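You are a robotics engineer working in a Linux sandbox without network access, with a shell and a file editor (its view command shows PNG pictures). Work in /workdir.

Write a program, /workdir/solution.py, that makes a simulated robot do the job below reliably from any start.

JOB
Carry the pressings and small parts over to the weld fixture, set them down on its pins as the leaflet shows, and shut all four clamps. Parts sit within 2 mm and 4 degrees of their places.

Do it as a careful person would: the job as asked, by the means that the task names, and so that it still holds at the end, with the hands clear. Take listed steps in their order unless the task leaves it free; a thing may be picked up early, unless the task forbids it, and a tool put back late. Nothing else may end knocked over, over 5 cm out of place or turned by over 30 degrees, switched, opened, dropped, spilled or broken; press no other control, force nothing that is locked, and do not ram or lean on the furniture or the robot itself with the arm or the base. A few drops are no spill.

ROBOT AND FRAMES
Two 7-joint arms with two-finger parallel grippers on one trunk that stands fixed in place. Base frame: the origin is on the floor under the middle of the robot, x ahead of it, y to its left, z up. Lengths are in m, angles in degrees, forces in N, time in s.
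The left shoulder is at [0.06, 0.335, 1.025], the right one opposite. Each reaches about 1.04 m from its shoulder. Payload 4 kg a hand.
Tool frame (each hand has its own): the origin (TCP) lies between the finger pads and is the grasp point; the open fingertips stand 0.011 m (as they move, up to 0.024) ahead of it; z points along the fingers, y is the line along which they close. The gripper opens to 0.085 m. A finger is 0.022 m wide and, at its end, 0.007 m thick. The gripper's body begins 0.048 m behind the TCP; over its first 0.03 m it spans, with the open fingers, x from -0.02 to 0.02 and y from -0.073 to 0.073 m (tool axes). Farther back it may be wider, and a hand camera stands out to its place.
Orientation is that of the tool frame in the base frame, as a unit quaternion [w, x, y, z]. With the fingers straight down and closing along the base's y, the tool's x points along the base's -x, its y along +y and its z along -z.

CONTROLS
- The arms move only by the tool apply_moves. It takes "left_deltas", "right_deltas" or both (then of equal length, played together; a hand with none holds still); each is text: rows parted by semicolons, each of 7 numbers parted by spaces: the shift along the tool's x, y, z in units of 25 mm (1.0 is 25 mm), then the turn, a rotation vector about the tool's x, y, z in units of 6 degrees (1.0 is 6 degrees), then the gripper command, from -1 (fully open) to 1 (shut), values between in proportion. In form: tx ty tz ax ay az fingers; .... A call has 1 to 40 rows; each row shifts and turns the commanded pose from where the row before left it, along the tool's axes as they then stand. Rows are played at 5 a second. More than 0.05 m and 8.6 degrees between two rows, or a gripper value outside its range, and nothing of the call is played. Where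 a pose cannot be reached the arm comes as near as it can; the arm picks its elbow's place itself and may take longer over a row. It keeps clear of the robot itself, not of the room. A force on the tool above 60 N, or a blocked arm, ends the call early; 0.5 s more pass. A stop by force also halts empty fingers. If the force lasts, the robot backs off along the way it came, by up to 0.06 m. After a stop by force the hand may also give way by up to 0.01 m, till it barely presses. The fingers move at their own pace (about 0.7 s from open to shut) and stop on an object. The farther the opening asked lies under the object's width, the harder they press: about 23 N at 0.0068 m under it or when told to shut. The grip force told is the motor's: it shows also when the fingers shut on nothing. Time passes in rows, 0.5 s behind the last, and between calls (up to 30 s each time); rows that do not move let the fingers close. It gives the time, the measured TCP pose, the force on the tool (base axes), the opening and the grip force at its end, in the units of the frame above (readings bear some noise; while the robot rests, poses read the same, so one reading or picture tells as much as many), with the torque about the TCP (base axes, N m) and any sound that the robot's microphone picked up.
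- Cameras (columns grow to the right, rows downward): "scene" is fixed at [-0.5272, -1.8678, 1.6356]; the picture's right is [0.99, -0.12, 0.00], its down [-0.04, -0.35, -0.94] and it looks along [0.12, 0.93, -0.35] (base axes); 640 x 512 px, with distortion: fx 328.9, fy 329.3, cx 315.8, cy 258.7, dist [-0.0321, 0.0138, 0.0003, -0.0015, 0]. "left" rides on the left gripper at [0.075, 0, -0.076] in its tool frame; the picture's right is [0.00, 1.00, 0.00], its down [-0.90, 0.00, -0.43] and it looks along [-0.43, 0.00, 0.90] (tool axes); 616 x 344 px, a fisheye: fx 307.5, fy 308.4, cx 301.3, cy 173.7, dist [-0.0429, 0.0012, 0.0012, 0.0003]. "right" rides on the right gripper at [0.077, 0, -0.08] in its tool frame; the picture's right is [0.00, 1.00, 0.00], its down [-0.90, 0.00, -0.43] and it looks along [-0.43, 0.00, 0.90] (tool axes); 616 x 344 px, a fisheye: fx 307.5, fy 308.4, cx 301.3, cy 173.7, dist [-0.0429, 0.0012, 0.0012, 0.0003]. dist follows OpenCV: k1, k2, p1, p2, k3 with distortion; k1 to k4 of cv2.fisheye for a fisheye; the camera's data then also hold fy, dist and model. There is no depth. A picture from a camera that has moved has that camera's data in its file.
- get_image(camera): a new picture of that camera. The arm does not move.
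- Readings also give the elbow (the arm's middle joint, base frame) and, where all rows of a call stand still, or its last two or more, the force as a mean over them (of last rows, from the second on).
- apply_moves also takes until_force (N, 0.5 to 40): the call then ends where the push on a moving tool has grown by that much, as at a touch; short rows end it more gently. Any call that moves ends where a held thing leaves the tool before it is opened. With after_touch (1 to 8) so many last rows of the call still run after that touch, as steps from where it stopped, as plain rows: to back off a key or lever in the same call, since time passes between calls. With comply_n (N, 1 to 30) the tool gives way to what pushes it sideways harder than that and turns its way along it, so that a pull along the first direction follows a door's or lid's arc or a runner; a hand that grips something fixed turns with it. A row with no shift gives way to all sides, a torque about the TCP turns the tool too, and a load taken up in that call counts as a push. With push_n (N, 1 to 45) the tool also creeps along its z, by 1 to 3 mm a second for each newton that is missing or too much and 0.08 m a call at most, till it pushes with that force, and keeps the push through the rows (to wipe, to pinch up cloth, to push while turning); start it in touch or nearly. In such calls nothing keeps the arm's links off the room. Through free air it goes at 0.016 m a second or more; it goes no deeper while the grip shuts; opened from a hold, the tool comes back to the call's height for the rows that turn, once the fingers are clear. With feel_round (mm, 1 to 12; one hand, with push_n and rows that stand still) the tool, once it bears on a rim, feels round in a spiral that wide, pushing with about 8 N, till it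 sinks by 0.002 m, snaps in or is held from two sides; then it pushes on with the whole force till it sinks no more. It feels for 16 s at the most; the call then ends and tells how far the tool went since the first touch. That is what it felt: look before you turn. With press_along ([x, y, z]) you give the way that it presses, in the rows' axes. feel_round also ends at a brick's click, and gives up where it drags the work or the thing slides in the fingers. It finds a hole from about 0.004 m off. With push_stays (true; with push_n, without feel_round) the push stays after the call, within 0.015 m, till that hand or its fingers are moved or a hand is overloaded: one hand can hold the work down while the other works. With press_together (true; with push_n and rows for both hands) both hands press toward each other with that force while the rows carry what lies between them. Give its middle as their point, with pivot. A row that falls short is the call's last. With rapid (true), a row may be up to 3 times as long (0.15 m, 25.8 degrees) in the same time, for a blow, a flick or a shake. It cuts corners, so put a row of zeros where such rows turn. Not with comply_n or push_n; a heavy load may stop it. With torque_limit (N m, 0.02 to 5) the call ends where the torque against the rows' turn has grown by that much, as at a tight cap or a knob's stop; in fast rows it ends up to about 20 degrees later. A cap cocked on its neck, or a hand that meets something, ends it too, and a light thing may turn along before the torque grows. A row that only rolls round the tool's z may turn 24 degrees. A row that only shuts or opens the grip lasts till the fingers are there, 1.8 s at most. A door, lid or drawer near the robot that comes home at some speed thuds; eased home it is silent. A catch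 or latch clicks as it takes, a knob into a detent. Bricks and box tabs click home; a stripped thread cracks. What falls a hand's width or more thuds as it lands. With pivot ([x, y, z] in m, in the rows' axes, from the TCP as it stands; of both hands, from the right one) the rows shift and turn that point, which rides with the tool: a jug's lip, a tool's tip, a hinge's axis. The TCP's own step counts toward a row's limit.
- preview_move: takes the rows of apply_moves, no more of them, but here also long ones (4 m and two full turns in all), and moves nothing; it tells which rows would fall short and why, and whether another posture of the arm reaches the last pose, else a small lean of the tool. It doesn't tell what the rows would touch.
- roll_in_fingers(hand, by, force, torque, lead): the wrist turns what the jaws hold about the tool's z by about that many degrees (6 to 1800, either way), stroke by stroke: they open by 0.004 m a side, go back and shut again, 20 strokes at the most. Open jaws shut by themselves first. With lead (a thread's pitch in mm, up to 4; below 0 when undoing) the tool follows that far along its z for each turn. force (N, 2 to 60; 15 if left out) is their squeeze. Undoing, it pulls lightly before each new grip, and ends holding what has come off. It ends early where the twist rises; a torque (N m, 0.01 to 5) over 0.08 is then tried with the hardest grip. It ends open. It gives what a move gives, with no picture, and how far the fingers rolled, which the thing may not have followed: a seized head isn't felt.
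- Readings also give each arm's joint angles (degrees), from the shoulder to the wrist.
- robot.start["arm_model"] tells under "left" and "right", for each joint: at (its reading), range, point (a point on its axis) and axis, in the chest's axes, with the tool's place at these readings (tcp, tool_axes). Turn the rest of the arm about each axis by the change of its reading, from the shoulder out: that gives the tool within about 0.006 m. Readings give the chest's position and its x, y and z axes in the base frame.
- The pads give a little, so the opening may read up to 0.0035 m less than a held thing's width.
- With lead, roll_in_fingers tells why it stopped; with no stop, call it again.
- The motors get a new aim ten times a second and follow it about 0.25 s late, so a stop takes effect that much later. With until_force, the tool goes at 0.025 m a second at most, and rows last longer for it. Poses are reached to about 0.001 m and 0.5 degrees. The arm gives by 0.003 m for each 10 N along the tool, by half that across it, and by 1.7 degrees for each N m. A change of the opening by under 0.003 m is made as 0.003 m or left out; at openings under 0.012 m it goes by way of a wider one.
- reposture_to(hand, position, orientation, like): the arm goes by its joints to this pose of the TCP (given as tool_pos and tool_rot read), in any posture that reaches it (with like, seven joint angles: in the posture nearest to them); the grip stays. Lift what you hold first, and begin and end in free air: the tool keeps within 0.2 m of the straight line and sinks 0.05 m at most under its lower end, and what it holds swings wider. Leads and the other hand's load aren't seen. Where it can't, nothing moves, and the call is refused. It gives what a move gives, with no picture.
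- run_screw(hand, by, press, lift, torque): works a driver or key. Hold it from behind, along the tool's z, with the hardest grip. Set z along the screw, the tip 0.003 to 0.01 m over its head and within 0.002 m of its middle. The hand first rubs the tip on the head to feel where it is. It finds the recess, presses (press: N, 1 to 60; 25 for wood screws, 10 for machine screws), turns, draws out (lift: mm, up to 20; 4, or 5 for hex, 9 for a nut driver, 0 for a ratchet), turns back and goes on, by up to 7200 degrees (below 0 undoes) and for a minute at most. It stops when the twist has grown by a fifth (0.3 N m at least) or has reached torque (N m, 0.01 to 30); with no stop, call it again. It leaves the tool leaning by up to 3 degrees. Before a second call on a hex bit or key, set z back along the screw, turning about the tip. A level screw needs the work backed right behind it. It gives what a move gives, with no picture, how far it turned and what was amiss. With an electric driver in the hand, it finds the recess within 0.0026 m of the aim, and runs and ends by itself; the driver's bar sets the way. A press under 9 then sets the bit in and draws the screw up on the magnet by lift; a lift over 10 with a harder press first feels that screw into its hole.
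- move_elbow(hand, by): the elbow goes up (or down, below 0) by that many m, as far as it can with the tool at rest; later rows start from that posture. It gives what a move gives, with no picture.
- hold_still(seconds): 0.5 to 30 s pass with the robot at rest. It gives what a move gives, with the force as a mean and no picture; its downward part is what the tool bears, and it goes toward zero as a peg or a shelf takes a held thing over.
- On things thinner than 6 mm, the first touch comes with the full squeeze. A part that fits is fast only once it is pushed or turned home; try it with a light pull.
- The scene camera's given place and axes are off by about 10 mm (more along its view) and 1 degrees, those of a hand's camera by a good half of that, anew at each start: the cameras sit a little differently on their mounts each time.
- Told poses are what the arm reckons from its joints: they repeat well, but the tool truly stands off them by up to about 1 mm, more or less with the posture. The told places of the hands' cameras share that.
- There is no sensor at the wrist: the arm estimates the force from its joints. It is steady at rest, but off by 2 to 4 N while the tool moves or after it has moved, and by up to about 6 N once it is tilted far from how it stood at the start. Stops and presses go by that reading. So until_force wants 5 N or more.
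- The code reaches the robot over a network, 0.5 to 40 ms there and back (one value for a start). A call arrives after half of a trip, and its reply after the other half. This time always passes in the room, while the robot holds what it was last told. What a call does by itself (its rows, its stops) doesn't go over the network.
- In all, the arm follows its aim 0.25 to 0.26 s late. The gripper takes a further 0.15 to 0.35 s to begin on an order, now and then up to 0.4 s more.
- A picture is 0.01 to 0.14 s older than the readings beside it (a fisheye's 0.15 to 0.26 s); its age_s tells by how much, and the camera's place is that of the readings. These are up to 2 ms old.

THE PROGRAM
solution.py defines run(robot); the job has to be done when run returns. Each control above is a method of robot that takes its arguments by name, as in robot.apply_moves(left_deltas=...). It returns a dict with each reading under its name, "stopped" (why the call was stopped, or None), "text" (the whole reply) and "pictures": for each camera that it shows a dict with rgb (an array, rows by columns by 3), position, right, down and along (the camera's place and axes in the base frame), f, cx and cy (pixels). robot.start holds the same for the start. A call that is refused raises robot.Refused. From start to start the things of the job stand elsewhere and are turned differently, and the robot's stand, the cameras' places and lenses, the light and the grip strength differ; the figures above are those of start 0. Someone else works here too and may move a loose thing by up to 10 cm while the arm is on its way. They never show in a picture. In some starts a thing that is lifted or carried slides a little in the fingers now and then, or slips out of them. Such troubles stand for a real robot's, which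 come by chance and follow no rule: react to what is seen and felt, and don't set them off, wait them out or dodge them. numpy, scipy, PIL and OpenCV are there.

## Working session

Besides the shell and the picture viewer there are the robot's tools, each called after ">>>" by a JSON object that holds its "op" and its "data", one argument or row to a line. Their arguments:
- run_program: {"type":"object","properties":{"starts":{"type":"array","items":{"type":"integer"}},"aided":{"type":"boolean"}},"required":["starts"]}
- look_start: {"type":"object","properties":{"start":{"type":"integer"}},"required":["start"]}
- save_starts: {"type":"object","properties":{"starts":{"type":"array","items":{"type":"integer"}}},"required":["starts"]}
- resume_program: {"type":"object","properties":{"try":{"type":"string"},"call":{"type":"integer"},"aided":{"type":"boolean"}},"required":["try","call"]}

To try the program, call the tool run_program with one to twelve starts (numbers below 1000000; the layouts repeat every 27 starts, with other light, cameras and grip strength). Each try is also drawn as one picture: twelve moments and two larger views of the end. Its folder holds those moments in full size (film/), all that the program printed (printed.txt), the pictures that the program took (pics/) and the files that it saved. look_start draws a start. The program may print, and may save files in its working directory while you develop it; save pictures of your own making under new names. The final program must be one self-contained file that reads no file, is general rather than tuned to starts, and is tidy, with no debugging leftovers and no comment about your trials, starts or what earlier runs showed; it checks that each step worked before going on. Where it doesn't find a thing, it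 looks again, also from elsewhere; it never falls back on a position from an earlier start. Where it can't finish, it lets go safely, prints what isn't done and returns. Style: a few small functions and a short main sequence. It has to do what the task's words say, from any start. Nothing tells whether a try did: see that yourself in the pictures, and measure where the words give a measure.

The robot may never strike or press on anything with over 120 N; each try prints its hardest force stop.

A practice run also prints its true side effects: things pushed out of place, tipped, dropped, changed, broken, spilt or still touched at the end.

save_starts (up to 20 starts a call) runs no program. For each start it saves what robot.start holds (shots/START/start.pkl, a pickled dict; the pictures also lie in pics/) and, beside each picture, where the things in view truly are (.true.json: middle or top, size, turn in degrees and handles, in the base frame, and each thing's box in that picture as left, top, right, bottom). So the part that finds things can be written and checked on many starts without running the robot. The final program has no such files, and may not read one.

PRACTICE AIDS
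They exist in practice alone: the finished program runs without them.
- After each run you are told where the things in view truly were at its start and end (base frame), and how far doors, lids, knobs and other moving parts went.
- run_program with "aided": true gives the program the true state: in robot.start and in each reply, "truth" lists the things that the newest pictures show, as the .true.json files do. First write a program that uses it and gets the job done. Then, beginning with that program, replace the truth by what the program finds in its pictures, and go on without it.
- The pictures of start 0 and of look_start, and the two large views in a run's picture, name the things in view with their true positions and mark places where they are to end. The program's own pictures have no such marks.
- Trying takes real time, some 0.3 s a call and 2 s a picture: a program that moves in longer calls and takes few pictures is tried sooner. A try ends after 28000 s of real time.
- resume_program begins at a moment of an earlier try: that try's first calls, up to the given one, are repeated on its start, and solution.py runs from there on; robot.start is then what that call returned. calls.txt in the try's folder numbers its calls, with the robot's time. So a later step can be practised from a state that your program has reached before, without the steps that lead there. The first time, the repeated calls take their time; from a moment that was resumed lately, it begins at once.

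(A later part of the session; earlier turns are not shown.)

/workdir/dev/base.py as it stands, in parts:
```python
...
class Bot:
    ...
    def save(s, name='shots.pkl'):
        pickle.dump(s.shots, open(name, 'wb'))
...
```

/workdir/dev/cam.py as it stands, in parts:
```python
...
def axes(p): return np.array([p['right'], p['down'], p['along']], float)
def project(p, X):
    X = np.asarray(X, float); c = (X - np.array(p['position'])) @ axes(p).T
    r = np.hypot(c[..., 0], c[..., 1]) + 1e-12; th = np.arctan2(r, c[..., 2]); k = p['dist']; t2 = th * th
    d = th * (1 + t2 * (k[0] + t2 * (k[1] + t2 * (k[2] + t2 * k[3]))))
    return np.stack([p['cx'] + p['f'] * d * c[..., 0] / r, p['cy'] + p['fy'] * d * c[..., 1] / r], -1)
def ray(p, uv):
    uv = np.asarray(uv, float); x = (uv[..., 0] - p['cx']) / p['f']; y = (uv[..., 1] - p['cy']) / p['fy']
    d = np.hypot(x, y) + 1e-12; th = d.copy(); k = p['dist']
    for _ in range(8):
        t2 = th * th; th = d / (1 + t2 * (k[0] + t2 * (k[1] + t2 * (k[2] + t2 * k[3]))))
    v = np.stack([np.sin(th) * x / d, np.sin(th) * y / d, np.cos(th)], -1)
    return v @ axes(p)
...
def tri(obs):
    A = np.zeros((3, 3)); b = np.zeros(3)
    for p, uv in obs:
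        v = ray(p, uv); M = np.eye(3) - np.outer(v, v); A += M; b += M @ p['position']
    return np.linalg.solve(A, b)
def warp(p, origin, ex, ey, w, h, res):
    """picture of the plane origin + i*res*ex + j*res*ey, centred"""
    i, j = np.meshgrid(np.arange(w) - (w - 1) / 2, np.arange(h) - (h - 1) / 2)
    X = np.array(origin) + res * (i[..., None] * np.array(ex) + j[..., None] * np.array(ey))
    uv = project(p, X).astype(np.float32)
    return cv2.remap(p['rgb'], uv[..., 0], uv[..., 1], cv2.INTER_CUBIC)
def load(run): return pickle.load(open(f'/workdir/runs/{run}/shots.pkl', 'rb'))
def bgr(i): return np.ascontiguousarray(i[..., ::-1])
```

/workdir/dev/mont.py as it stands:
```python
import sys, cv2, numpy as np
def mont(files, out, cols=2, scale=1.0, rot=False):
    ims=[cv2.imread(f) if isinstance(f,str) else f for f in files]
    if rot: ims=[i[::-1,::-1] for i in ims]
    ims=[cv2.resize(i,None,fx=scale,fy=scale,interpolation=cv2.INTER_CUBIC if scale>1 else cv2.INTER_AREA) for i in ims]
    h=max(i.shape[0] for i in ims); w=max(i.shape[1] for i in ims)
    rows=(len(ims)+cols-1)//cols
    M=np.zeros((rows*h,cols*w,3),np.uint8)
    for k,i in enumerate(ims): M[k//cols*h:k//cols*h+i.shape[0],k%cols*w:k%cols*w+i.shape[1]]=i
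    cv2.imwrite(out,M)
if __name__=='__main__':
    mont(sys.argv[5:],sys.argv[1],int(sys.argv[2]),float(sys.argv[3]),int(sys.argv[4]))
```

>>> {"op": "run_program", "data": {
  "starts": [0],
  "aided": true
}}

```text
start 0: the program ran to its end; ended at 154 s after 138 calls; force stops 0; side effects: none; picture: runs/006_start0/film.png
truly, at the start (base frame, m): black floor pressing middle [0.715, 0.32, 0.777], turned 0.0 degrees; silver reinforcement channel middle [0.553, -0.522, 0.748], turned 80.0 degrees; black cross member middle [0.715, -0.455, 0.779], turned 0.0 degrees; gold crush tube middle [0.547, 0.059, 0.753], turned -42.0 degrees; silver seat bracket middle [0.547, -0.16, 0.751], turned -160.0 degrees; coppered weld nut middle [0.761, 0.228, 0.747], turned -34.0 degrees; gold crush tube middle [0.574, 0.224, 0.753], turned -117.0 degrees; silver seat bracket middle [0.812, -0.346, 0.751], turned -11.0 degrees; coppered weld nut middle [0.526, -0.298, 0.747], turned 109.0 degrees; left front clamp lever middle [0.6, 0.038, 0.805], turned to 95.0 degrees (shut 0.0, open 95.0); left end clamp lever middle [0.715, 0.133, 0.835], turned to 95.0 degrees (shut 0.0, open 95.0); right front clamp lever middle [0.6, -0.178, 0.805], turned to 95.0 degrees (shut 0.0, open 95.0); right end clamp lever middle [0.715, -0.273, 0.835], turned to 95.0 degrees (shut 0.0, open 95.0)
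truly, at the end (base frame, m): black floor pressing middle [0.715, 0.32, 0.777], turned 0.0 degrees; silver reinforcement channel middle [0.553, -0.522, 0.748], turned 80.0 degrees; black cross member middle [0.715, -0.455, 0.779], turned 0.0 degrees; gold crush tube middle [0.547, 0.059, 0.753], turned -42.0 degrees; silver seat bracket middle [0.547, -0.16, 0.751], turned -160.0 degrees; coppered weld nut middle [0.761, 0.228, 0.747], turned -34.0 degrees; gold crush tube middle [0.574, 0.224, 0.753], turned -117.0 degrees; silver seat bracket middle [0.812, -0.346, 0.751], turned -11.0 degrees; coppered weld nut middle [0.526, -0.298, 0.747], turned 109.0 degrees; leaflet middle [0.951, -0.079, 0.873], turned -93.0 degrees; right end clamp lever middle [0.715, -0.273, 0.835], turned to 95.0 degrees (shut 0.0, open 95.0); right front clamp lever middle [0.6, -0.178, 0.805], turned to 95.0 degrees (shut 0.0, open 95.0); left front clamp lever middle [0.6, 0.038, 0.805], turned to 95.0 degrees (shut 0.0, open 95.0); left end clamp lever middle [0.715, 0.133, 0.835], turned to 95.0 degrees (shut 0.0, open 95.0)
truly, parts that move: left front clamp lever turns from 0 (shut) to 95 (open) degrees: 95 at the start, 95 to 95 on the way, 95 at the end; left end clamp lever turns from 0 (shut) to 95 (open) degrees: 95 at the start, 95 to 95 on the way, 95 at the end; right front clamp lever turns from 0 (shut) to 95 (open) degrees: 95 at the start, 95 to 95 on the way, 95 at the end; right end clamp lever turns from 0 (shut) to 95 (open) degrees: 95 at the start, 95 to 95 on the way, 95 at the end
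 0.518 -0.522  0.807] 0.4 0.11 [-42.6, 36.5, -16.8, 118.4, -28.4, 5.3, 58.8]
17 right C [ 0.553 -0.442  0.842] 0.2 0.14 [14.1, 50.2, -0.1, 93.5, -125.8, -66.2, 39.0]
18 right C [ 0.485 -0.522  0.8  ] 28.0 31.16 [-33.6, 55.3, -33.1, 144.9, -29.5, -77.9, 18.8]
19 right n [ 0.492 -0.298  0.897] 0.8 0.22 [-42.5, 31.8, -66.5, 126.3, -105.2, -36.0, 103.5]
20 right n [ 0.491 -0.298  0.787] 0.12 0.22 [-29.2, 46.4, -50.0, 132.7, -66.7, -37.8, 68.6]
21 right n [ 0.476 -0.298  0.761] 16.67 21.93 [-29.8, 61.5, -54.9, 145.0, -40.2, -67.6, 47.9]
22 right n [ 0.502 -0.34   0.782] 0.48 0.35 [-59.5, 58.1, -42.0, 117.5, -34.5, 18.1, 126.5]
23 right b [ 0.513 -0.16   0.927] 1.18 0.4 [-14.0, 31.1, -59.1, 112.8, -116.9, -46.6, 99.3]
24 right b [ 0.513 -0.16   0.837] 0.48 0.34 [-4.8, 39.1, -46.3, 119.6, -95.5, -38.6, 77.4]
25 right b [ 0.474 -0.187  0.802] 16.17 14.07 [-9.7, 55.6, -51.0, 145.0, -36.5, -70.0, 37.1]
26 right b [ 0.47  -0.132  0.795] 0.62 0.16 [26.6, 78.9, -51.9, 125.5, -68.7, -117.3, 6.5]
27 left F [0.664 0.32  0.974] 1.54 0.25 [-5.2, 25.9, -9.1, 95.2, 10.5, 29.4, -9.6]
28 left F [0.672 0.32  0.874] 0.6 0.25 [-1.4, 35.1, -4.0, 101.5, 13.1, 13.8, -13.0]
29 left F [0.688 0.246 0.897] 0.57 0.31 [48.9, 63.2, 53.1, 63.3, -1.0, 65.4, -88.5]
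30 left F [0.701 0.398 0.897] 0.54 0.21 [-27.1, 62.1, -5.7, 47.7, 141.7, -84.8, -67.5]
31 left F [0.539 0.36  0.848] 19.09 9.1 [-42.1, 56.6, -32.1, 145.0, 13.5, -68.7, 34.9]
32 left F [0.546 0.37  0.797] 54.26 11.3 [-49.8, 63.8, -44.1, 145.0, 7.4, -68.6, 48.3]
33 left t [0.54  0.224 0.897] 0.38 0.31 [-22.6, 34.0, -55.9, 115.7, -110.3, -39.2, 102.4]
34 left t [0.539 0.224 0.807] 0.78 0.3 [-13.8, 43.4, -44.5, 120.7, -85.4, -35.2, 78.3]
35 left t [0.518 0.224 0.769] 0.67 0.3 [5.6, 73.9, -28.9, 144.6, -25.7, -102.7, 12.5]
36 left t [0.541 0.224 0.947] 0.61 0.11 [-33.4, 44.1, -82.5, 111.1, -106.6, -62.0, 102.6]
37 left fix [ 0.657 -0.036  0.988] 0.81 0.1 [-1.8, 56.9, -77.2, 78.9, -98.9, -60.9, 130.1]
38 left fix [0.683 0.097 0.919] 34.63 10.52 [-24.8, 88.4, -109.4, 88.1, -88.3, -63.8, 175.3]
39 left fix [0.582 0.08  0.906] 0.53 0.16 [0.3, 84.7, -84.9, 124.4, -34.5, -116.9, 66.7]
40 left leaf [ 0.932 -0.019  0.958] 0.95 0.22 [5.1, 85.6, -80.0, 55.2, -24.2, -49.3, 95.6]
41 left leaf [ 0.879 -0.016  0.91 ] 0.63 0.38 [2.6, 84.9, -80.5, 64.8, -34.5, -56.7, 99.2]
42 left leaf [0.812 0.04  0.894] 0.63 0.23 [-6.0, 81.3, -82.9, 79.7, -46.5, -64.7, 101.8]
43 left leaf [ 0.804 -0.144  0.894] 0.62 0.37 [14.0, 83.6, -82.7, 58.3, -49.3, -57.9, 111.6]
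```

```bash
cd /workdir; head -20 runs/006_start0/printed.txt | cut -c1-600; cat > /tmp/a.py <<'E'
import sys; sys.path.insert(0,'dev')
from cam import *
from mont import mont
S=load('006_start0')
ims=[bgr(p['rgb']) for p in S]
mont([ims[k][:300,110:500] for k in (40,41,42,43)],'/tmp/m.png',2,2)
E
python3 /tmp/a.py
```

```text
[{'name': 'black floor pressing', 'centre': [0.715, 0.32, 0.777], 'size': [0.28, 0.112, 0.026], 'yaw': 0.0, 'tilt': 0, 'foot_top_z': [0.764, 0.79]}, {'name': 'silver reinforcement channel', 'centre': [0.553, -0.522, 0.748], 'size': [0.19, 0.031, 0.016], 'yaw': 80.0, 'tilt': 0, 'foot_top_z': [0.74, 0.756]}] ['black floor pressing', 'silver reinforcement channel', 'black cross member', 'gold crush tube', 'silver seat bracket', 'coppered weld nut', 'gold crush tube', 'silver seat bracket', 'coppered weld nut', 'left front clamp lever', 'left end clamp lever', 'right front clamp lever', 'right end
0 right fix [ 0.682 -0.07   1.027] 2.25 0.5 [11.2, 39.9, -34.9, 64.1, 39.9, 64.1, -47.4]
1 right fix [ 0.676 -0.102  0.994] 1.02 0.19 [-14.6, 43.5, -55.6, 78.8, 37.4, 46.2, -2.9]
2 right fix [ 0.629 -0.07   0.936] 0.75 0.13 [59.6, 34.4, 34.0, 106.0, 46.5, 9.3, -80.8]
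3 right fix [ 0.678 -0.171  0.919] 0.55 0.04 [9.4, 50.0, 31.6, 86.7, 94.3, -77.5, -52.2]
4 right fix [ 0.566 -0.07   0.902] 1.1 0.09 [86.9, 58.9, 53.9, 129.3, -30.6, -35.4, -36.3]
5 right fix [ 0.67  -0.15   0.924] 0.21 0.25 [34.1, 34.5, 20.2, 92.3, -3.7, 26.4, -17.3]
6 right fix [ 0.704 -0.215  0.914] 0.47 0.07 [-27.1, 60.4, -48.2, 62.7, 1.3, 60.0, 80.3]
7 right fix [ 0.658 -0.023  0.914] 0.69 0.21 [24.2, 35.6, -2.3, 97.9, -14.3, 6.6, 18.3]
8 right fix [ 0.631 -0.153  0.927] 0.47 0.12 [56.7, 43.3, 51.6, 85.6, -18.8, 47.5, -38.4]
9 right fix [ 0.603 -0.24   0.901] 0.2 0.41 [41.6, 38.3, 32.1, 136.9, -4.1, -47.0, -21.5]
10 right X [ 0.664 -0.455  0.974] 0.85 0.27 [-44.4, 35.2, -46.2, 91.7, 34.6, 35.1, -13.4]
11 right X [ 0.672 -0.455  0.874] 0.2 0.39 [-37.0, 41.8, -34.0, 97.2, 41.7, 20.7, -19.7]
12 right X [ 0.701 -0.533  0.897] 1.51 0.65 [-35.3, 83.8, -90.0, 3.5, 45.6, 109.1, 101.1]
13 right X [ 0.688 -0.381  0.897] 1.4 0.41 [46.2, 64.9, 68.7, 78.2, -18.9, 50.0, -65.8]
14 right X [ 0.539 -0.455  0.848] 0.35 0.16 [-68.7, 71.5, -51.8, 144.6, 7.6, -65.1, 59.5]
15 right C [ 0.519 -0.522  0.867] 0.3 0.11 [-37.7, 27.6, -9.7, 115.7, -27.0, 17.0, 54.5]
16 right C [ 0.518 -0.522  0.807] 0.4 0.11 [-42.6, 36.5, -16.8, 118.4, -28.4, 5.3, 58.8]
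17 right C [ 0.553 -0.442  0.842] 0.2 0.14 [14.1, 50.2, -0.1, 93.5, -125.8, -66.2, 39.0]
18 right C [ 0.485 -0.522  0.8  ] 28.0 31.16 [-33.6, 55.3, -33.1, 144.9, -29.5, -77.9, 18.8]
```

View /tmp/m.png

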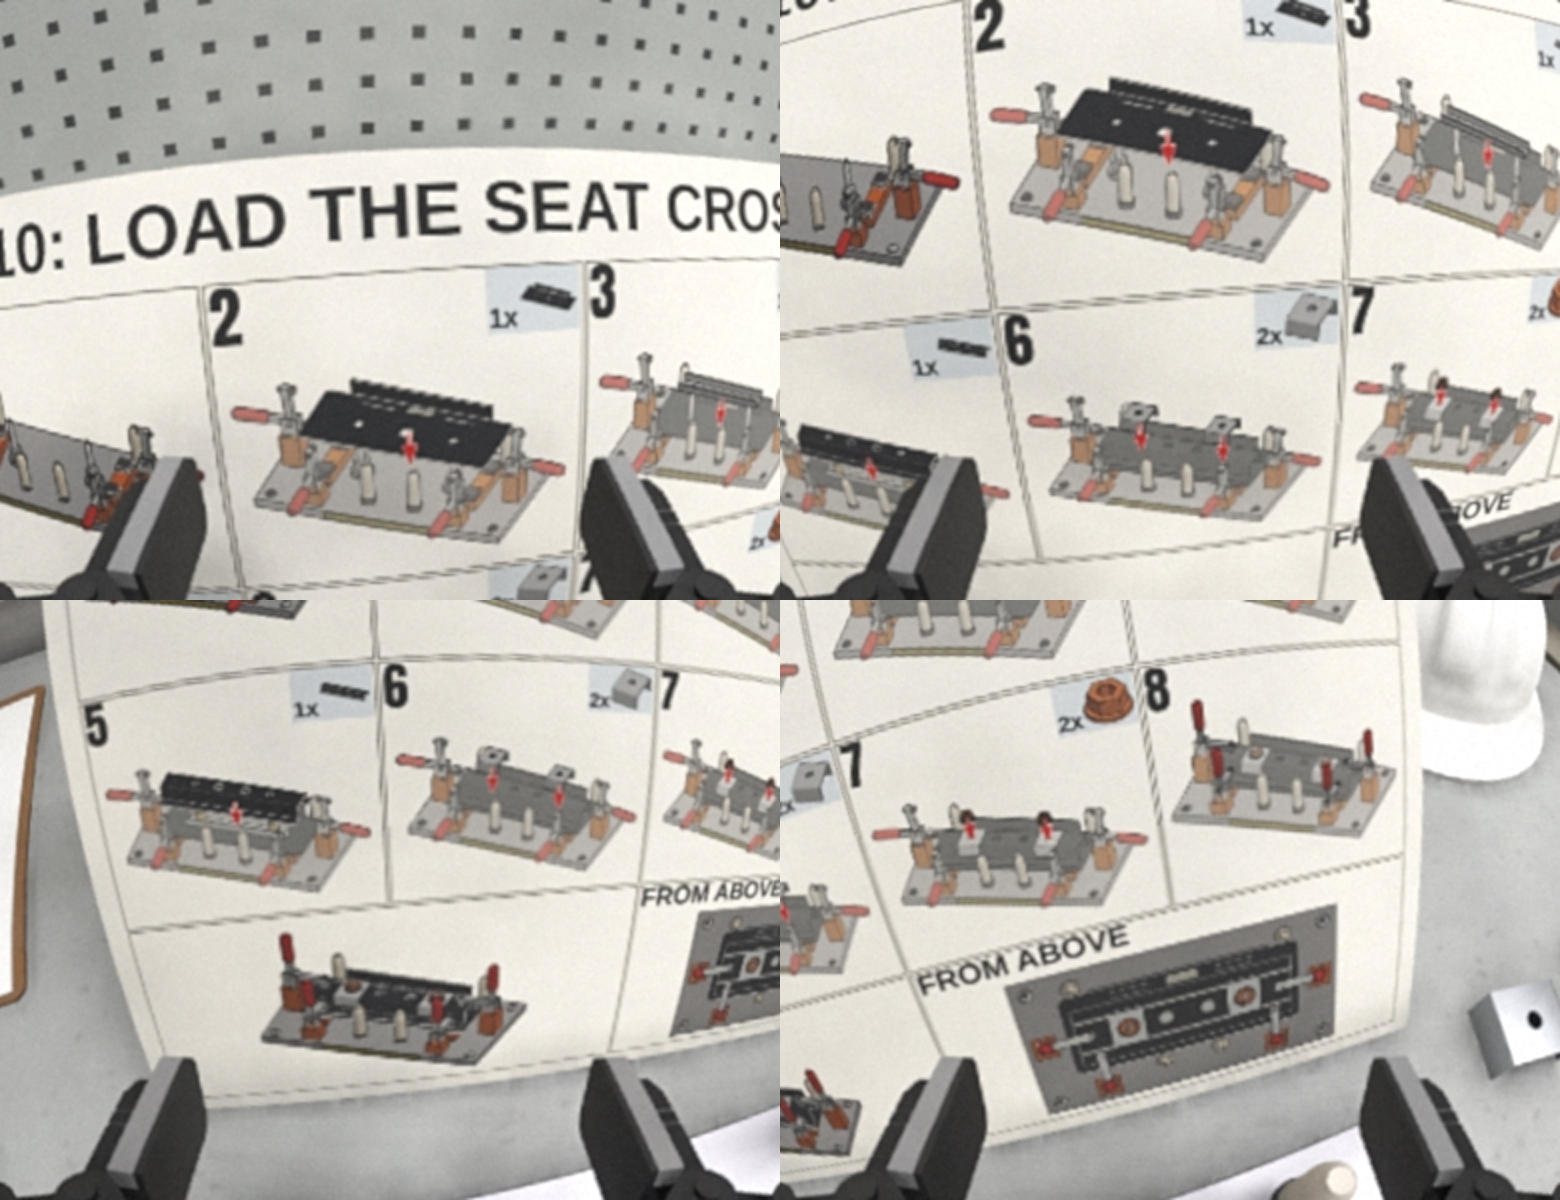

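```bash
cd /workdir; cat > /tmp/a.py <<'E'
import sys; sys.path.insert(0,'dev')
from cam import *
from mont import mont
S=load('006_start0')
ims=[bgr(p['rgb']) for p in S]
mont([ims[k] for k in (0,3,4,6,9,39)],'/tmp/m.png',2,1.5)
mont([ims[k] for k in (11,14,16,18,28,32)],'/tmp/m2.png',2,1.5)
E
python3 /tmp/a.py
```

```text
(no output)
```

View /tmp/m.png

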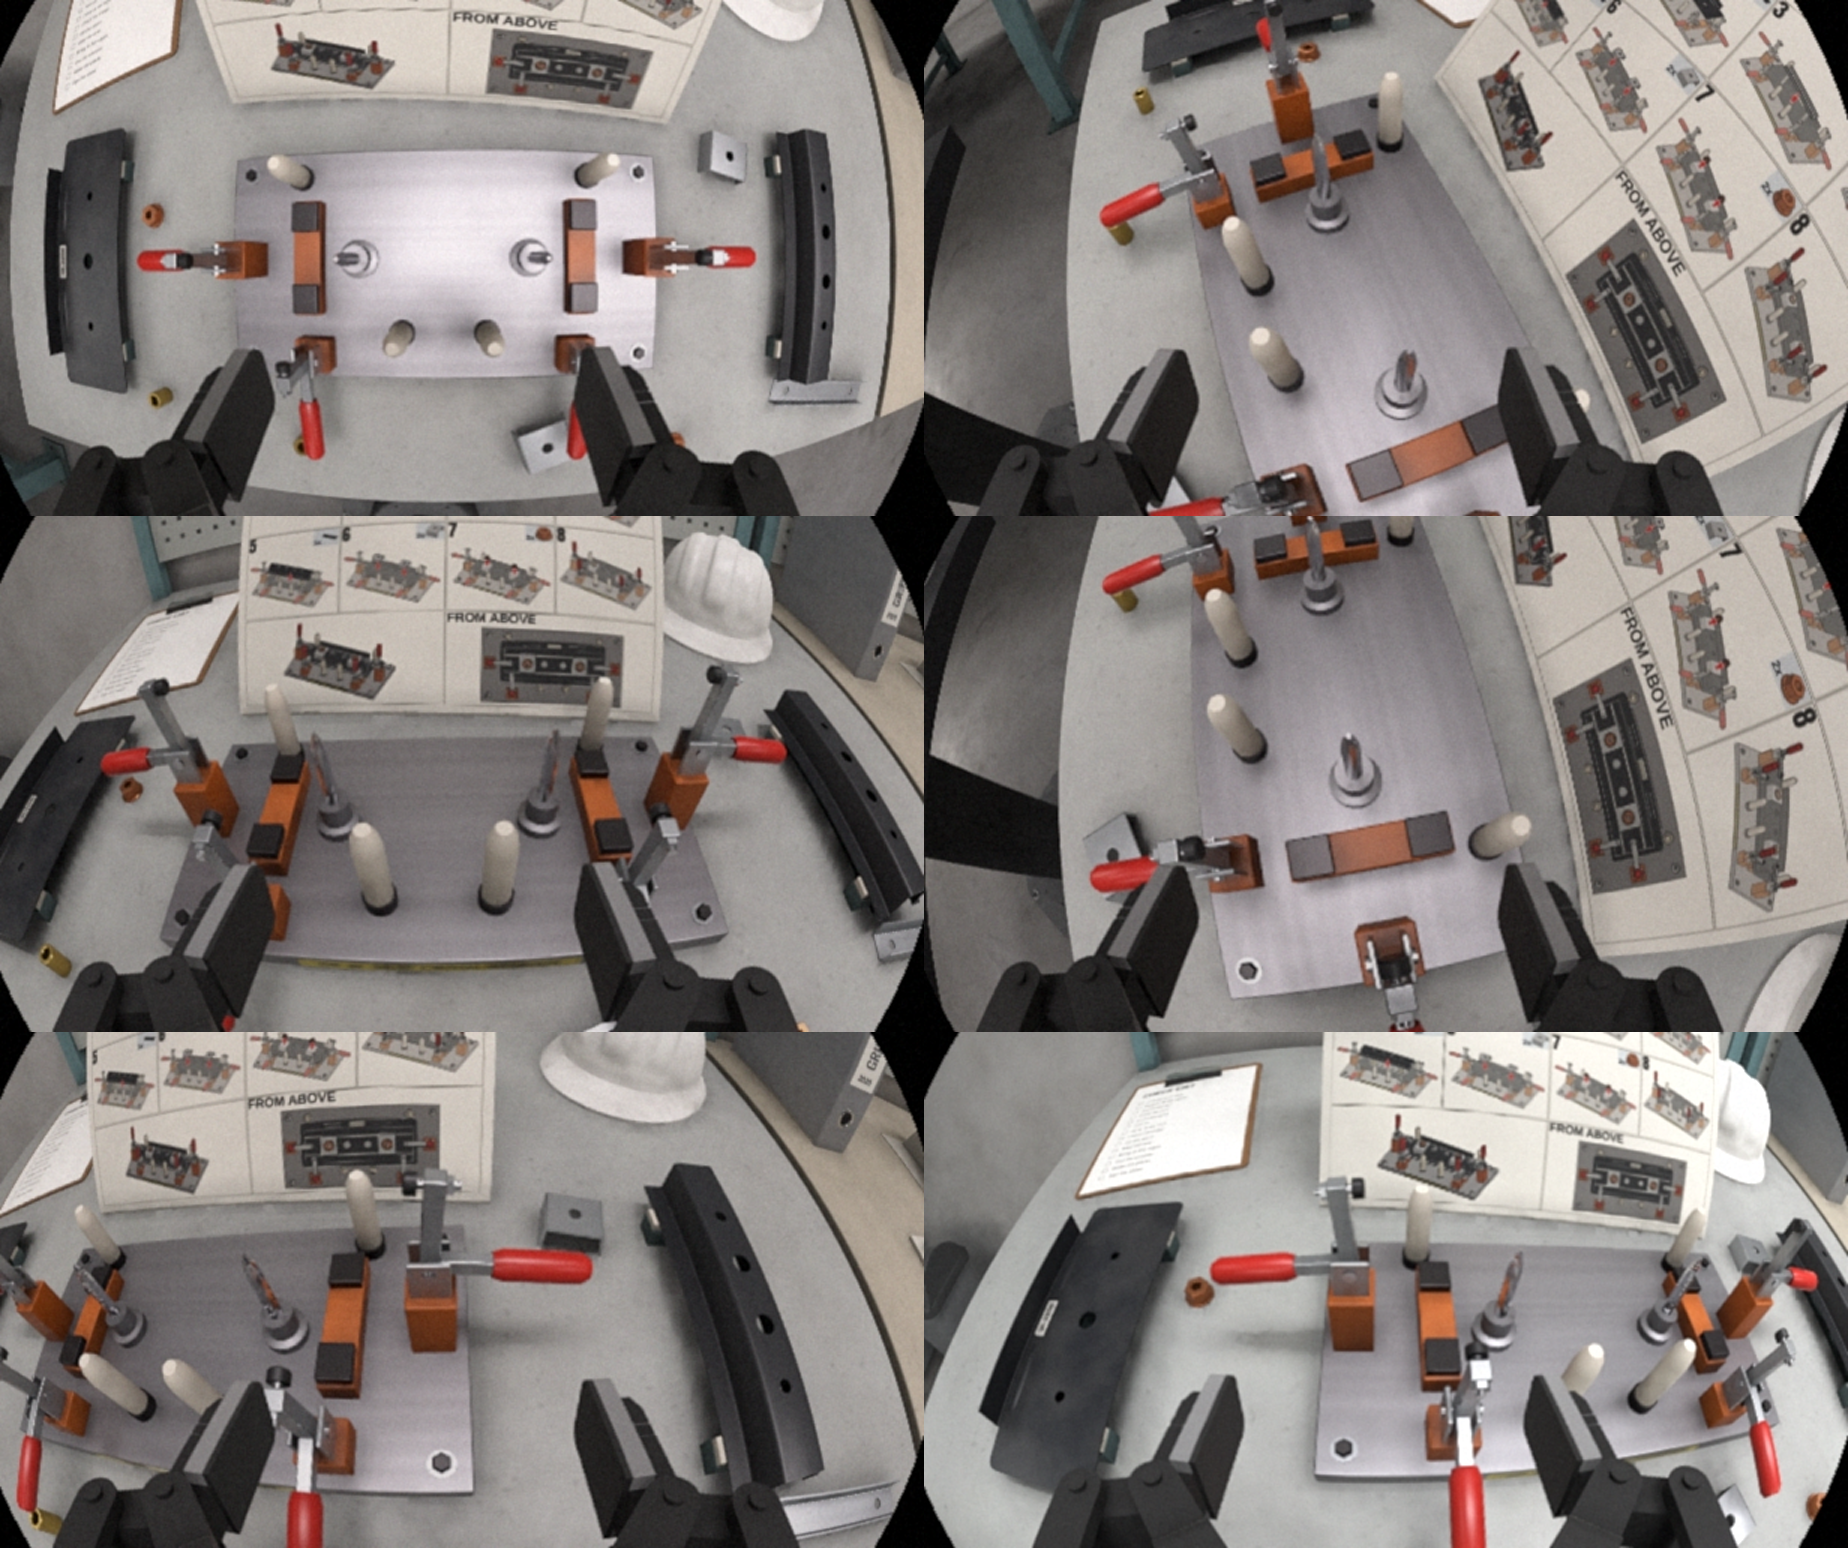

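View /tmp/m2.png

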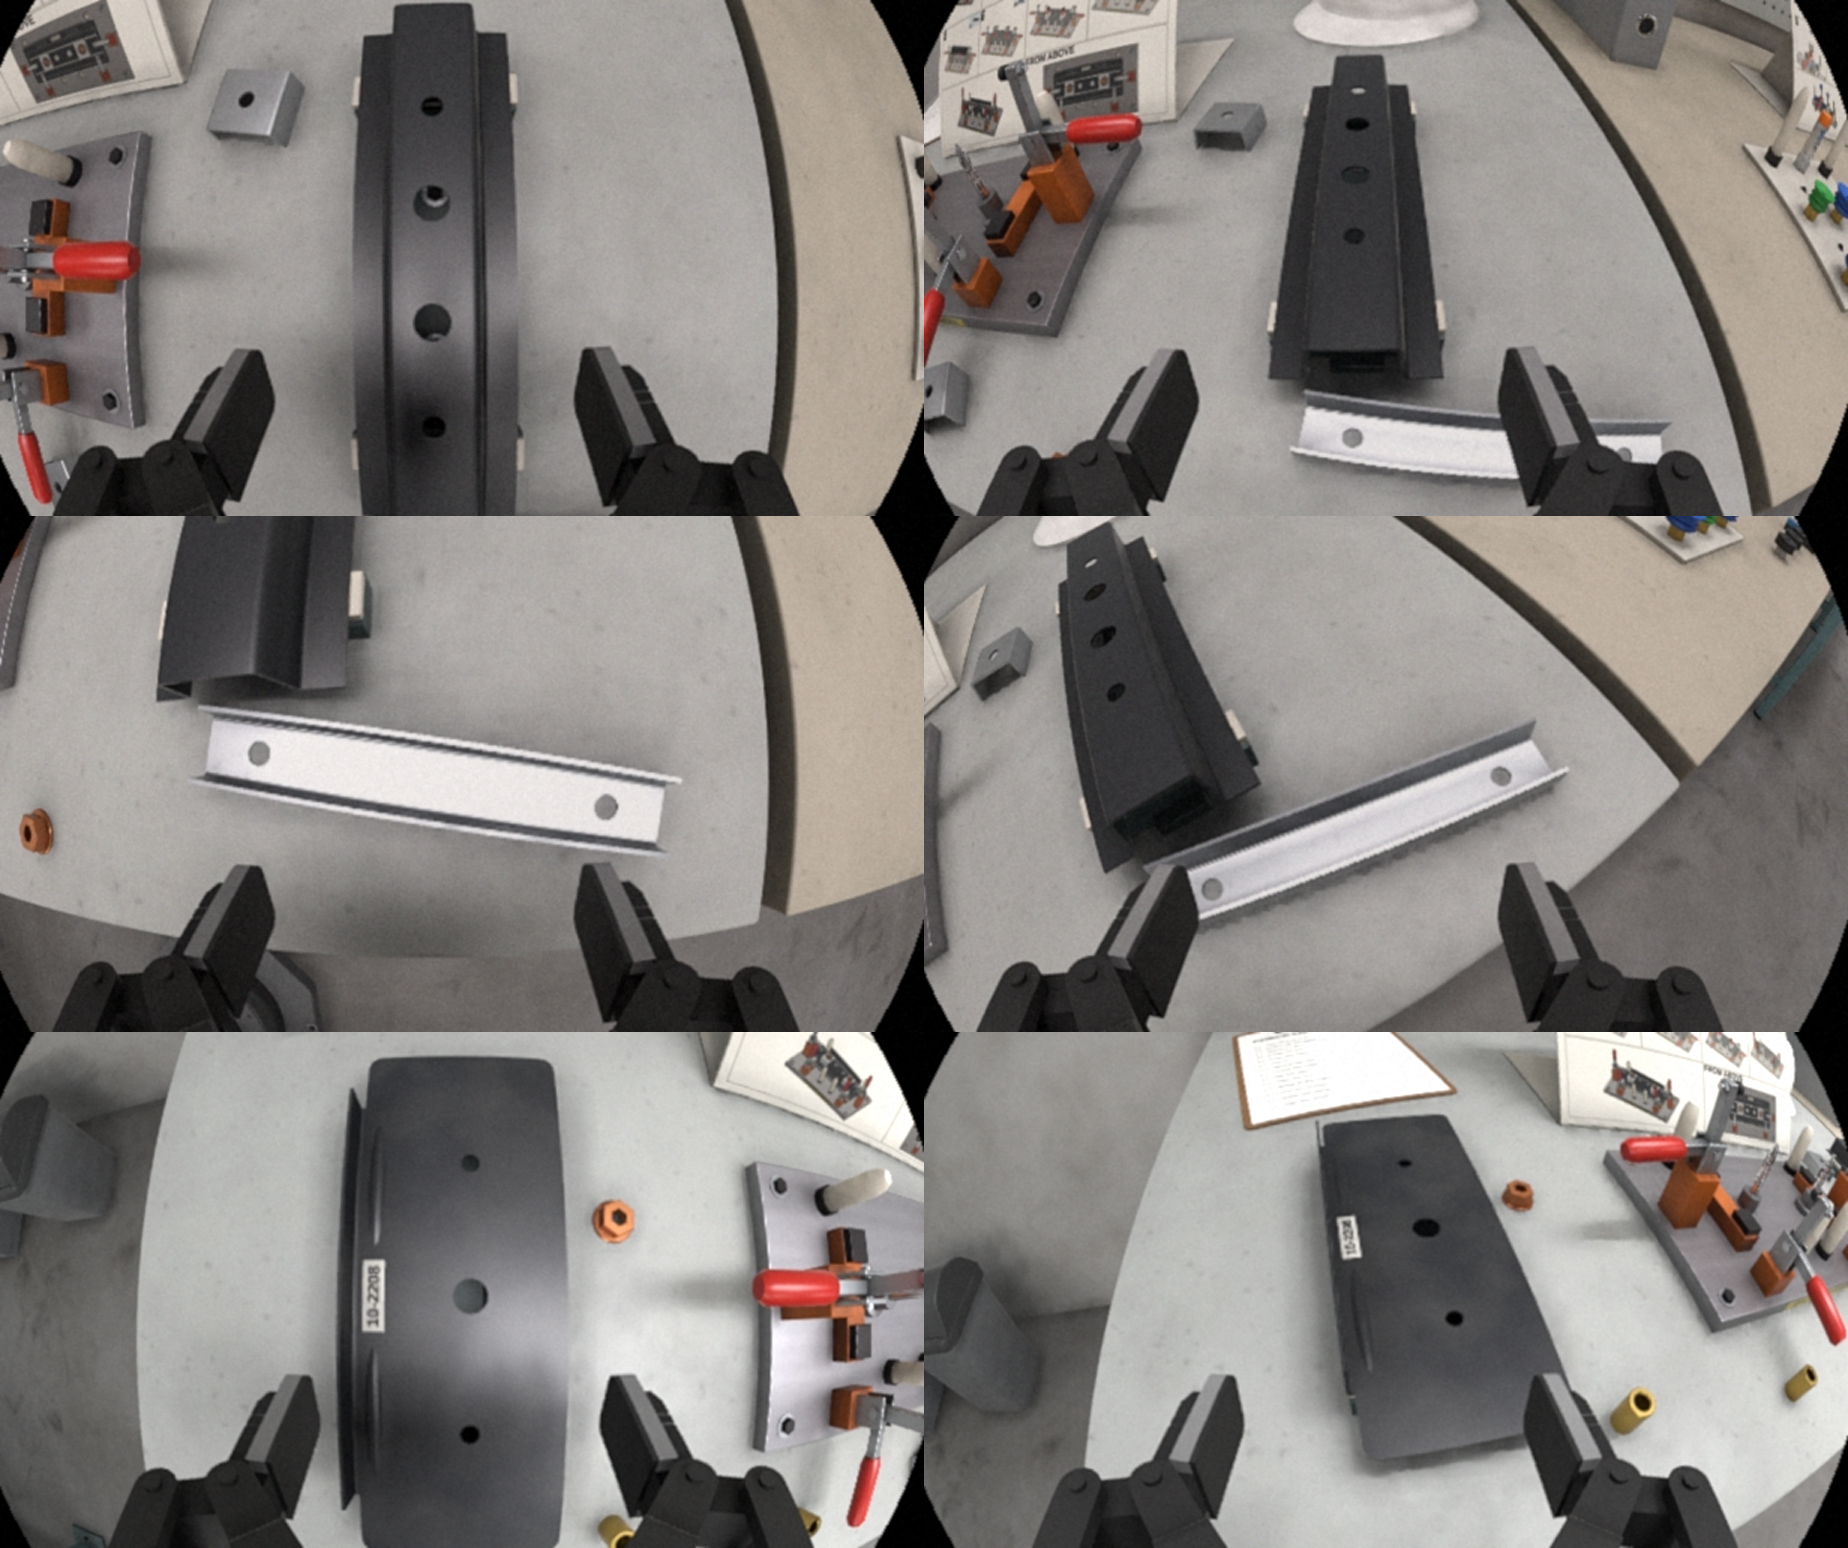

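```bash
cd /workdir; cat > dev/ba.py <<'E'
import sys; sys.path.insert(0,'/workdir/dev')
from cam import *
from scipy.spatial.transform import Rotation as Rot
from scipy.optimize import least_squares
def corr(p,x):
    q=dict(p); A=axes(p); q['position']=np.array(p['position'])+x[:3]@A
    B=Rot.from_rotvec(x[3:6]).as_matrix().T@A
    q['right'],q['down'],q['along']=B
    if len(x)>6: q['f']=p['f']*(1+x[6]); q['fy']=p['fy']*(1+x[6])
    return q
if __name__=='__main__':
    S=load(sys.argv[1]); sift=cv2.SIFT_create(contrastThreshold=0.02); F=[]
    for p in S:
        g=cv2.cvtColor(p['rgb'],cv2.COLOR_RGB2GRAY); m=np.full(g.shape,255,np.uint8); m[225:,20:200]=0; m[225:,370:580]=0
        k,d=sift.detectAndCompute(g,m); F.append((np.array([a.pt for a in k])-0.25,d))
    bf=cv2.BFMatcher(); M=[]
    for i in range(len(S)):
        for j in range(i):
            if np.linalg.norm(S[i]['position']-S[j]['position'])<0.03: continue
            mm=[a for a,b in bf.knnMatch(F[i][1],F[j][1],k=2) if a.distance<0.7*b.distance]
            if len(mm)<5: continue
            a=F[i][0][[m.queryIdx for m in mm]]; b=F[j][0][[m.trainIdx for m in mm]]
            M.append((i,j,a,b))
    def res(x,M):
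        Q=[corr(p,x[:7] if p['cam']=='left' else x[7:]) for p in S]; out=[]
        for i,j,a,b in M:
            t=Q[i]['position']-Q[j]['position']; ra=ray(Q[i],a); rb=ray(Q[j],b)
            na=np.cross(t,ra); nb=np.cross(t,rb)
            out.append(307*np.sum(na*rb,1)/np.sqrt((np.sum(na**2,1)+np.sum(nb**2,1))/2))
        return out
    x=np.zeros(14)
    for th in (15,4,2):
        R=res(x,M); M=[(i,j,a[abs(r)<th],b[abs(r)<th]) for (i,j,a,b),r in zip(M,R) if (abs(r)<th).sum()>=4]
        s=least_squares(lambda x:np.concatenate(res(x,M)+[x*np.array([100]*3+[50]*3+[100]+[100]*3+[50]*3+[100])]),x,loss='soft_l1',f_scale=.5,x_scale=.001); x=s.x
        print(len(s.fun),np.median(abs(s.fun)),(x[:3]*1000).round(2),np.degrees(x[3:6]).round(2),x[6].round(4),(x[7:10]*1000).round(2),np.degrees(x[10:13]).round(2),x[13].round(4))
    np.save('/workdir/dev/he0.npy',x)
E
python3 dev/ba.py 006_start0
```

```text
14786 0.48254295352968357 [ -1.22  -1.16 -16.95] [-0.04 -0.07  0.06] -0.0034 [ 8.39 -0.75 -3.54] [-0.09  0.45  1.23] -0.0001
13055 0.39888589221526766 [ -1.53  -1.   -18.01] [-0.01 -0.02  0.06] -0.0014 [ 9.21 -0.7  -2.83] [-0.08  0.37  1.19] -0.0018
12440 0.37683662408122165 [ -1.64  -0.93 -18.15] [-0.   -0.01  0.06] -0.001 [ 9.32 -0.67 -2.9 ] [-0.07  0.35  1.19] -0.0015
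```

```bash
cd /workdir; cat > dev/ortho.py <<'E'
import sys; sys.path.insert(0,'/workdir/dev')
from cam import *
from ba import corr
def grid(p,origin,ex,ey,w,h,res=0.00025,step=10,o0=(0,0)):
    """w,h in mm"""
    W,H=int(w/1000/res),int(h/1000/res)
    im=bgr(warp(p,origin,ex,ey,W,H,res)); ov=im.copy()
    for a in range(-1000,1001,step):
        x=int(round((W-1)/2+(a-o0[0])/1000/res)); y=int(round((H-1)/2+(a-o0[1])/1000/res))
        if 0<=x<W:
            cv2.line(ov,(x,0),(x,H),(0,255,255) if a%(5*step) else (255,255,0),1)
            if a%(2*step)==0: cv2.putText(im,str(a),(x+2,12),0,.4,(255,0,255),1,cv2.LINE_AA); cv2.putText(ov,str(a),(x+2,12),0,.4,(255,0,255),1,cv2.LINE_AA)
        if 0<=y<H:
            cv2.line(ov,(0,y),(W,y),(0,255,255) if a%(5*step) else (255,255,0),1)
            if a%(2*step)==0: cv2.putText(im,str(-a),(2,y-2),0,.4,(255,0,255),1,cv2.LINE_AA); cv2.putText(ov,str(-a),(2,y-2),0,.4,(255,0,255),1,cv2.LINE_AA)
    return cv2.addWeighted(im,.75,ov,.25,0)
def cal(run='006_start0'):
    x=np.load('/workdir/dev/he0.npy')
    return [corr(p,x[:7] if p['cam']=='left' else x[7:]) for p in load(run)]
E
cat > /tmp/a.py <<'E'
import sys; sys.path.insert(0,'dev')
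from ortho import *
S=cal()
def o(k,u,v,c,r): return (S[k],[(u-c*924+.5)/1.5-.5,(v-r*516+.5)/1.5-.5])
C=np.array([.715,-.07,0])
def T(name,*obs):
    X=tri(obs); print(name,((X-C)*1000).round(1),[np.linalg.norm(project(p,X)-uv).round(1) for p,uv in obs])
T('post FR top',o(0,494,349,0,0),o(3,1260,336,1,0),o(4,505,829,0,1),o(6,1217,703,1,1),o(9,172,1366,0,2))
T('post BR top',o(0,613,159,0,0),o(4,605,682,0,1),o(6,1521,824,1,1),o(9,358,1177,0,2))
T('pin R top',o(3,1409,354,1,0),o(4,556,733,0,1),o(6,1349,737,1,1),o(9,247,1257,0,2))
T('bolt FR',o(0,639,353,0,0),o(4,704,911,0,1),o(6,1247,970,1,1),o(9,441,1461,0,2))
T('plate FR',o(4,727,932,0,1),o(6,1231,997,1,1),o(9,472,1490,0,2))
T('pad FR',o(0,582,297,0,0),o(3,1373,474,1,0),o(4,610,833,0,1),o(6,1309,856,1,1),o(9,336,1359,0,2))
T('pad BR',o(0,582,214,0,0),o(4,593,763,0,1),o(6,1428,833,1,1),o(9,346,1267,0,2))
T('handle end R',o(0,755,257,0,0),o(4,786,752,0,1),o(9,592,1269,0,2))
T('bar top R',o(4,722,675,0,1),o(9,432,1183,0,2),o(0,712,257,0,0))
E
python3 /tmp/a.py
```

```text
post FR top [-61.  -37.  827.7] [np.float64(1.1), np.float64(0.6), np.float64(0.6), np.float64(1.2), np.float64(1.6)]
post BR top [  69.9 -124.5  826.5] [np.float64(1.0), np.float64(0.1), np.float64(2.4), np.float64(0.9)]
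pin R top [ 8.000e-01 -7.190e+01  8.361e+02] [np.float64(0.7), np.float64(0.4), np.float64(1.9), np.float64(0.9)]
bolt FR [ -85.3 -173.3  761.6] [np.float64(0.9), np.float64(0.7), np.float64(1.1), np.float64(0.5)]
plate FR [-101.3 -189.9  755.5] [np.float64(0.6), np.float64(0.5), np.float64(0.3)]
pad FR [ -31.9 -113.1  780.4] [np.float64(0.3), np.float64(1.8), np.float64(1.8), np.float64(0.2), np.float64(2.1)]
pad BR [  33.6 -113.8  780.7] [np.float64(0.2), np.float64(1.1), np.float64(0.8), np.float64(0.6)]
handle end R [  -2.3 -256.8  824. ] [np.float64(1.0), np.float64(0.7), np.float64(2.0)]
bar top R [ 2.000e-01 -1.725e+02  8.818e+02] [np.float64(1.7), np.float64(1.2), np.float64(1.1)]
```

```bash
cd /workdir; cat > /tmp/a.py <<'E'
import sys; sys.path.insert(0,'dev')
from ortho import *
from mont import mont
S=cal()
# picture x = -y (right), picture y = -x
def top(k,z,cx,cy,w,h,res=.0002): return grid(S[k],[.715+cx/1000,-.07+cy/1000,z],[0,-1,0],[-1,0,0],w,h,res,10,(-cy,-cx))
a=top(5,.755,0,-120,160,220); b=top(5,.780,0,-120,160,220)
mont([a,b],'/tmp/m.png',2)
E
python3 /tmp/a.py
```

```text
(no output)
```

View /tmp/m.png

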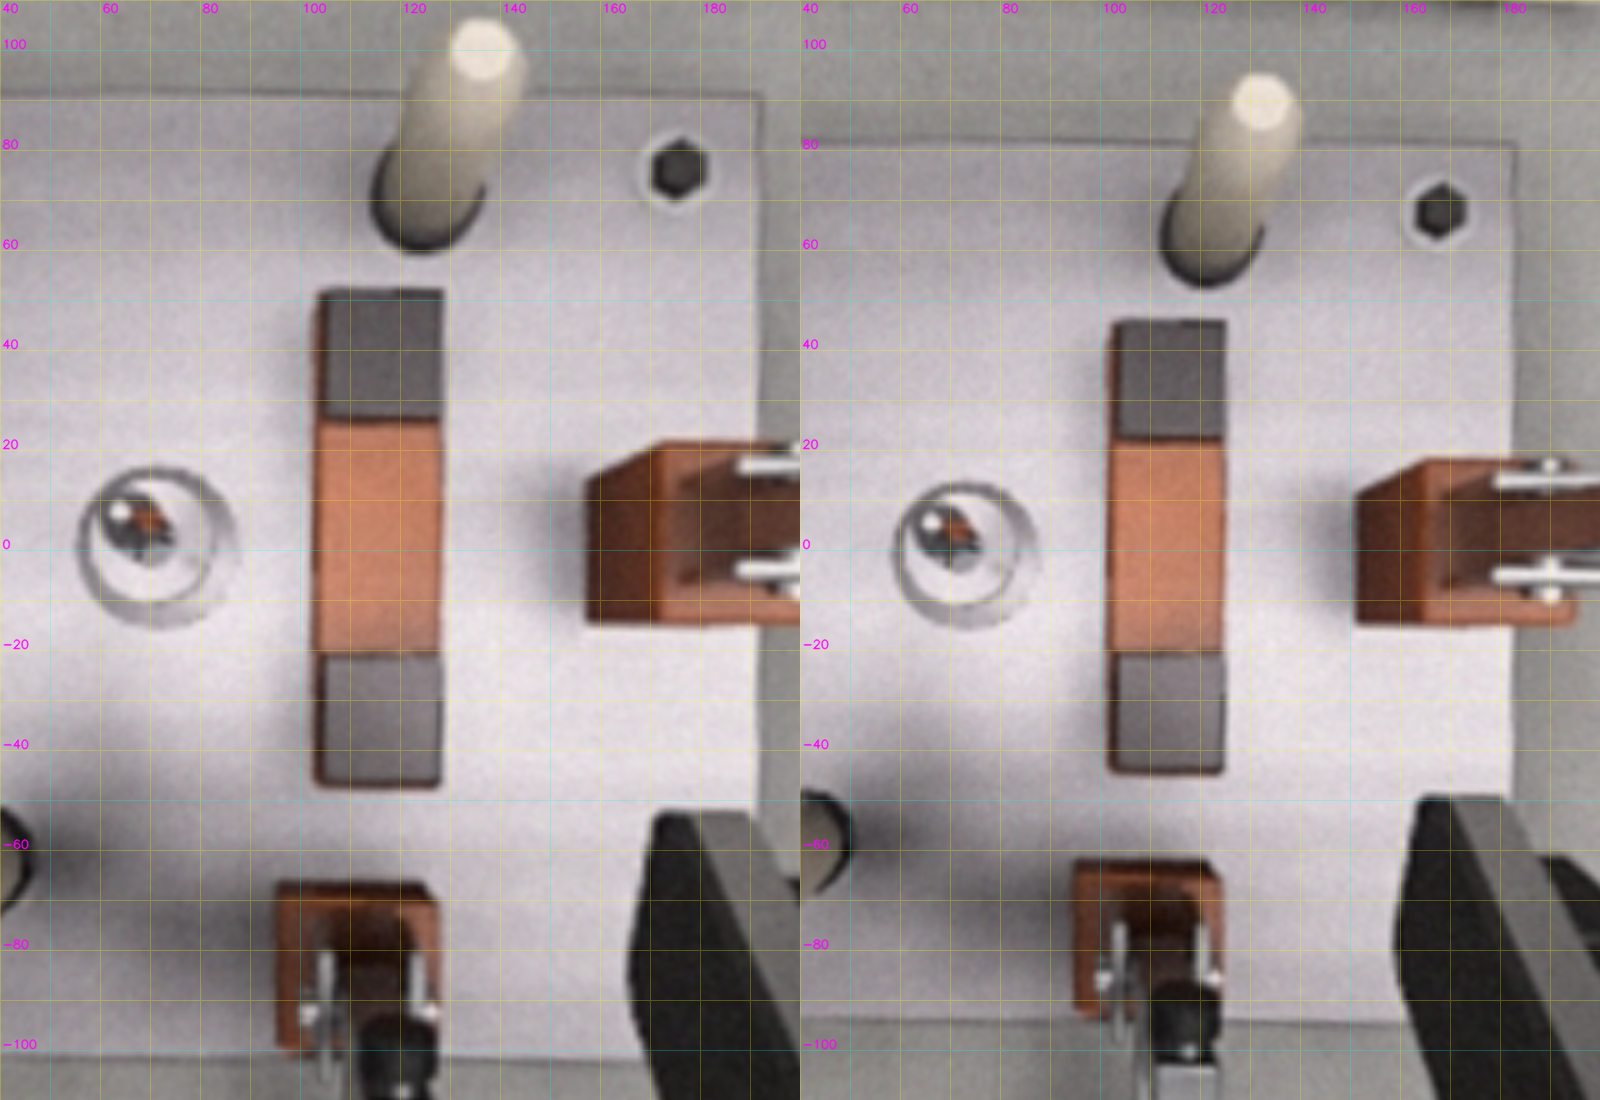

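```bash
cd /workdir; cat > /tmp/a.py <<'E'
import sys; sys.path.insert(0,'dev')
from ortho import *
from mont import mont
S=cal()
def crop(k,X,s=45,sc=4):
    u,v=project(S[k],X).astype(int); im=np.pad(bgr(S[k]['rgb']),((100,100),(100,100),(0,0)))[v+100-s:v+100+s,u+100-s:u+100+s]
    return cv2.resize(im,(360,360),interpolation=cv2.INTER_CUBIC)
ims=[crop(k,[.526,-.298,.747]) for k in (20,21,22)]+[crop(k,[.574,.224,.753]) for k in (34,35)]
ims+=[crop(k,[.547,-.16,.751],70) for k in (24,25,26)]+[crop(9,[.715,-.142,.80],55),crop(39,[.715,.002,.80],55)]
ims+=[crop(9,[.715,-.27,.84],80),crop(3,[.62,.038,.82],60),crop(14,[.585,-.455,.78],70),crop(17,[.54,-.60,.75],50),crop(31,[.6,.375,.78],60)]
mont(ims,'/tmp/m.png',5)
E
python3 /tmp/a.py
```

```text
(no output)
```

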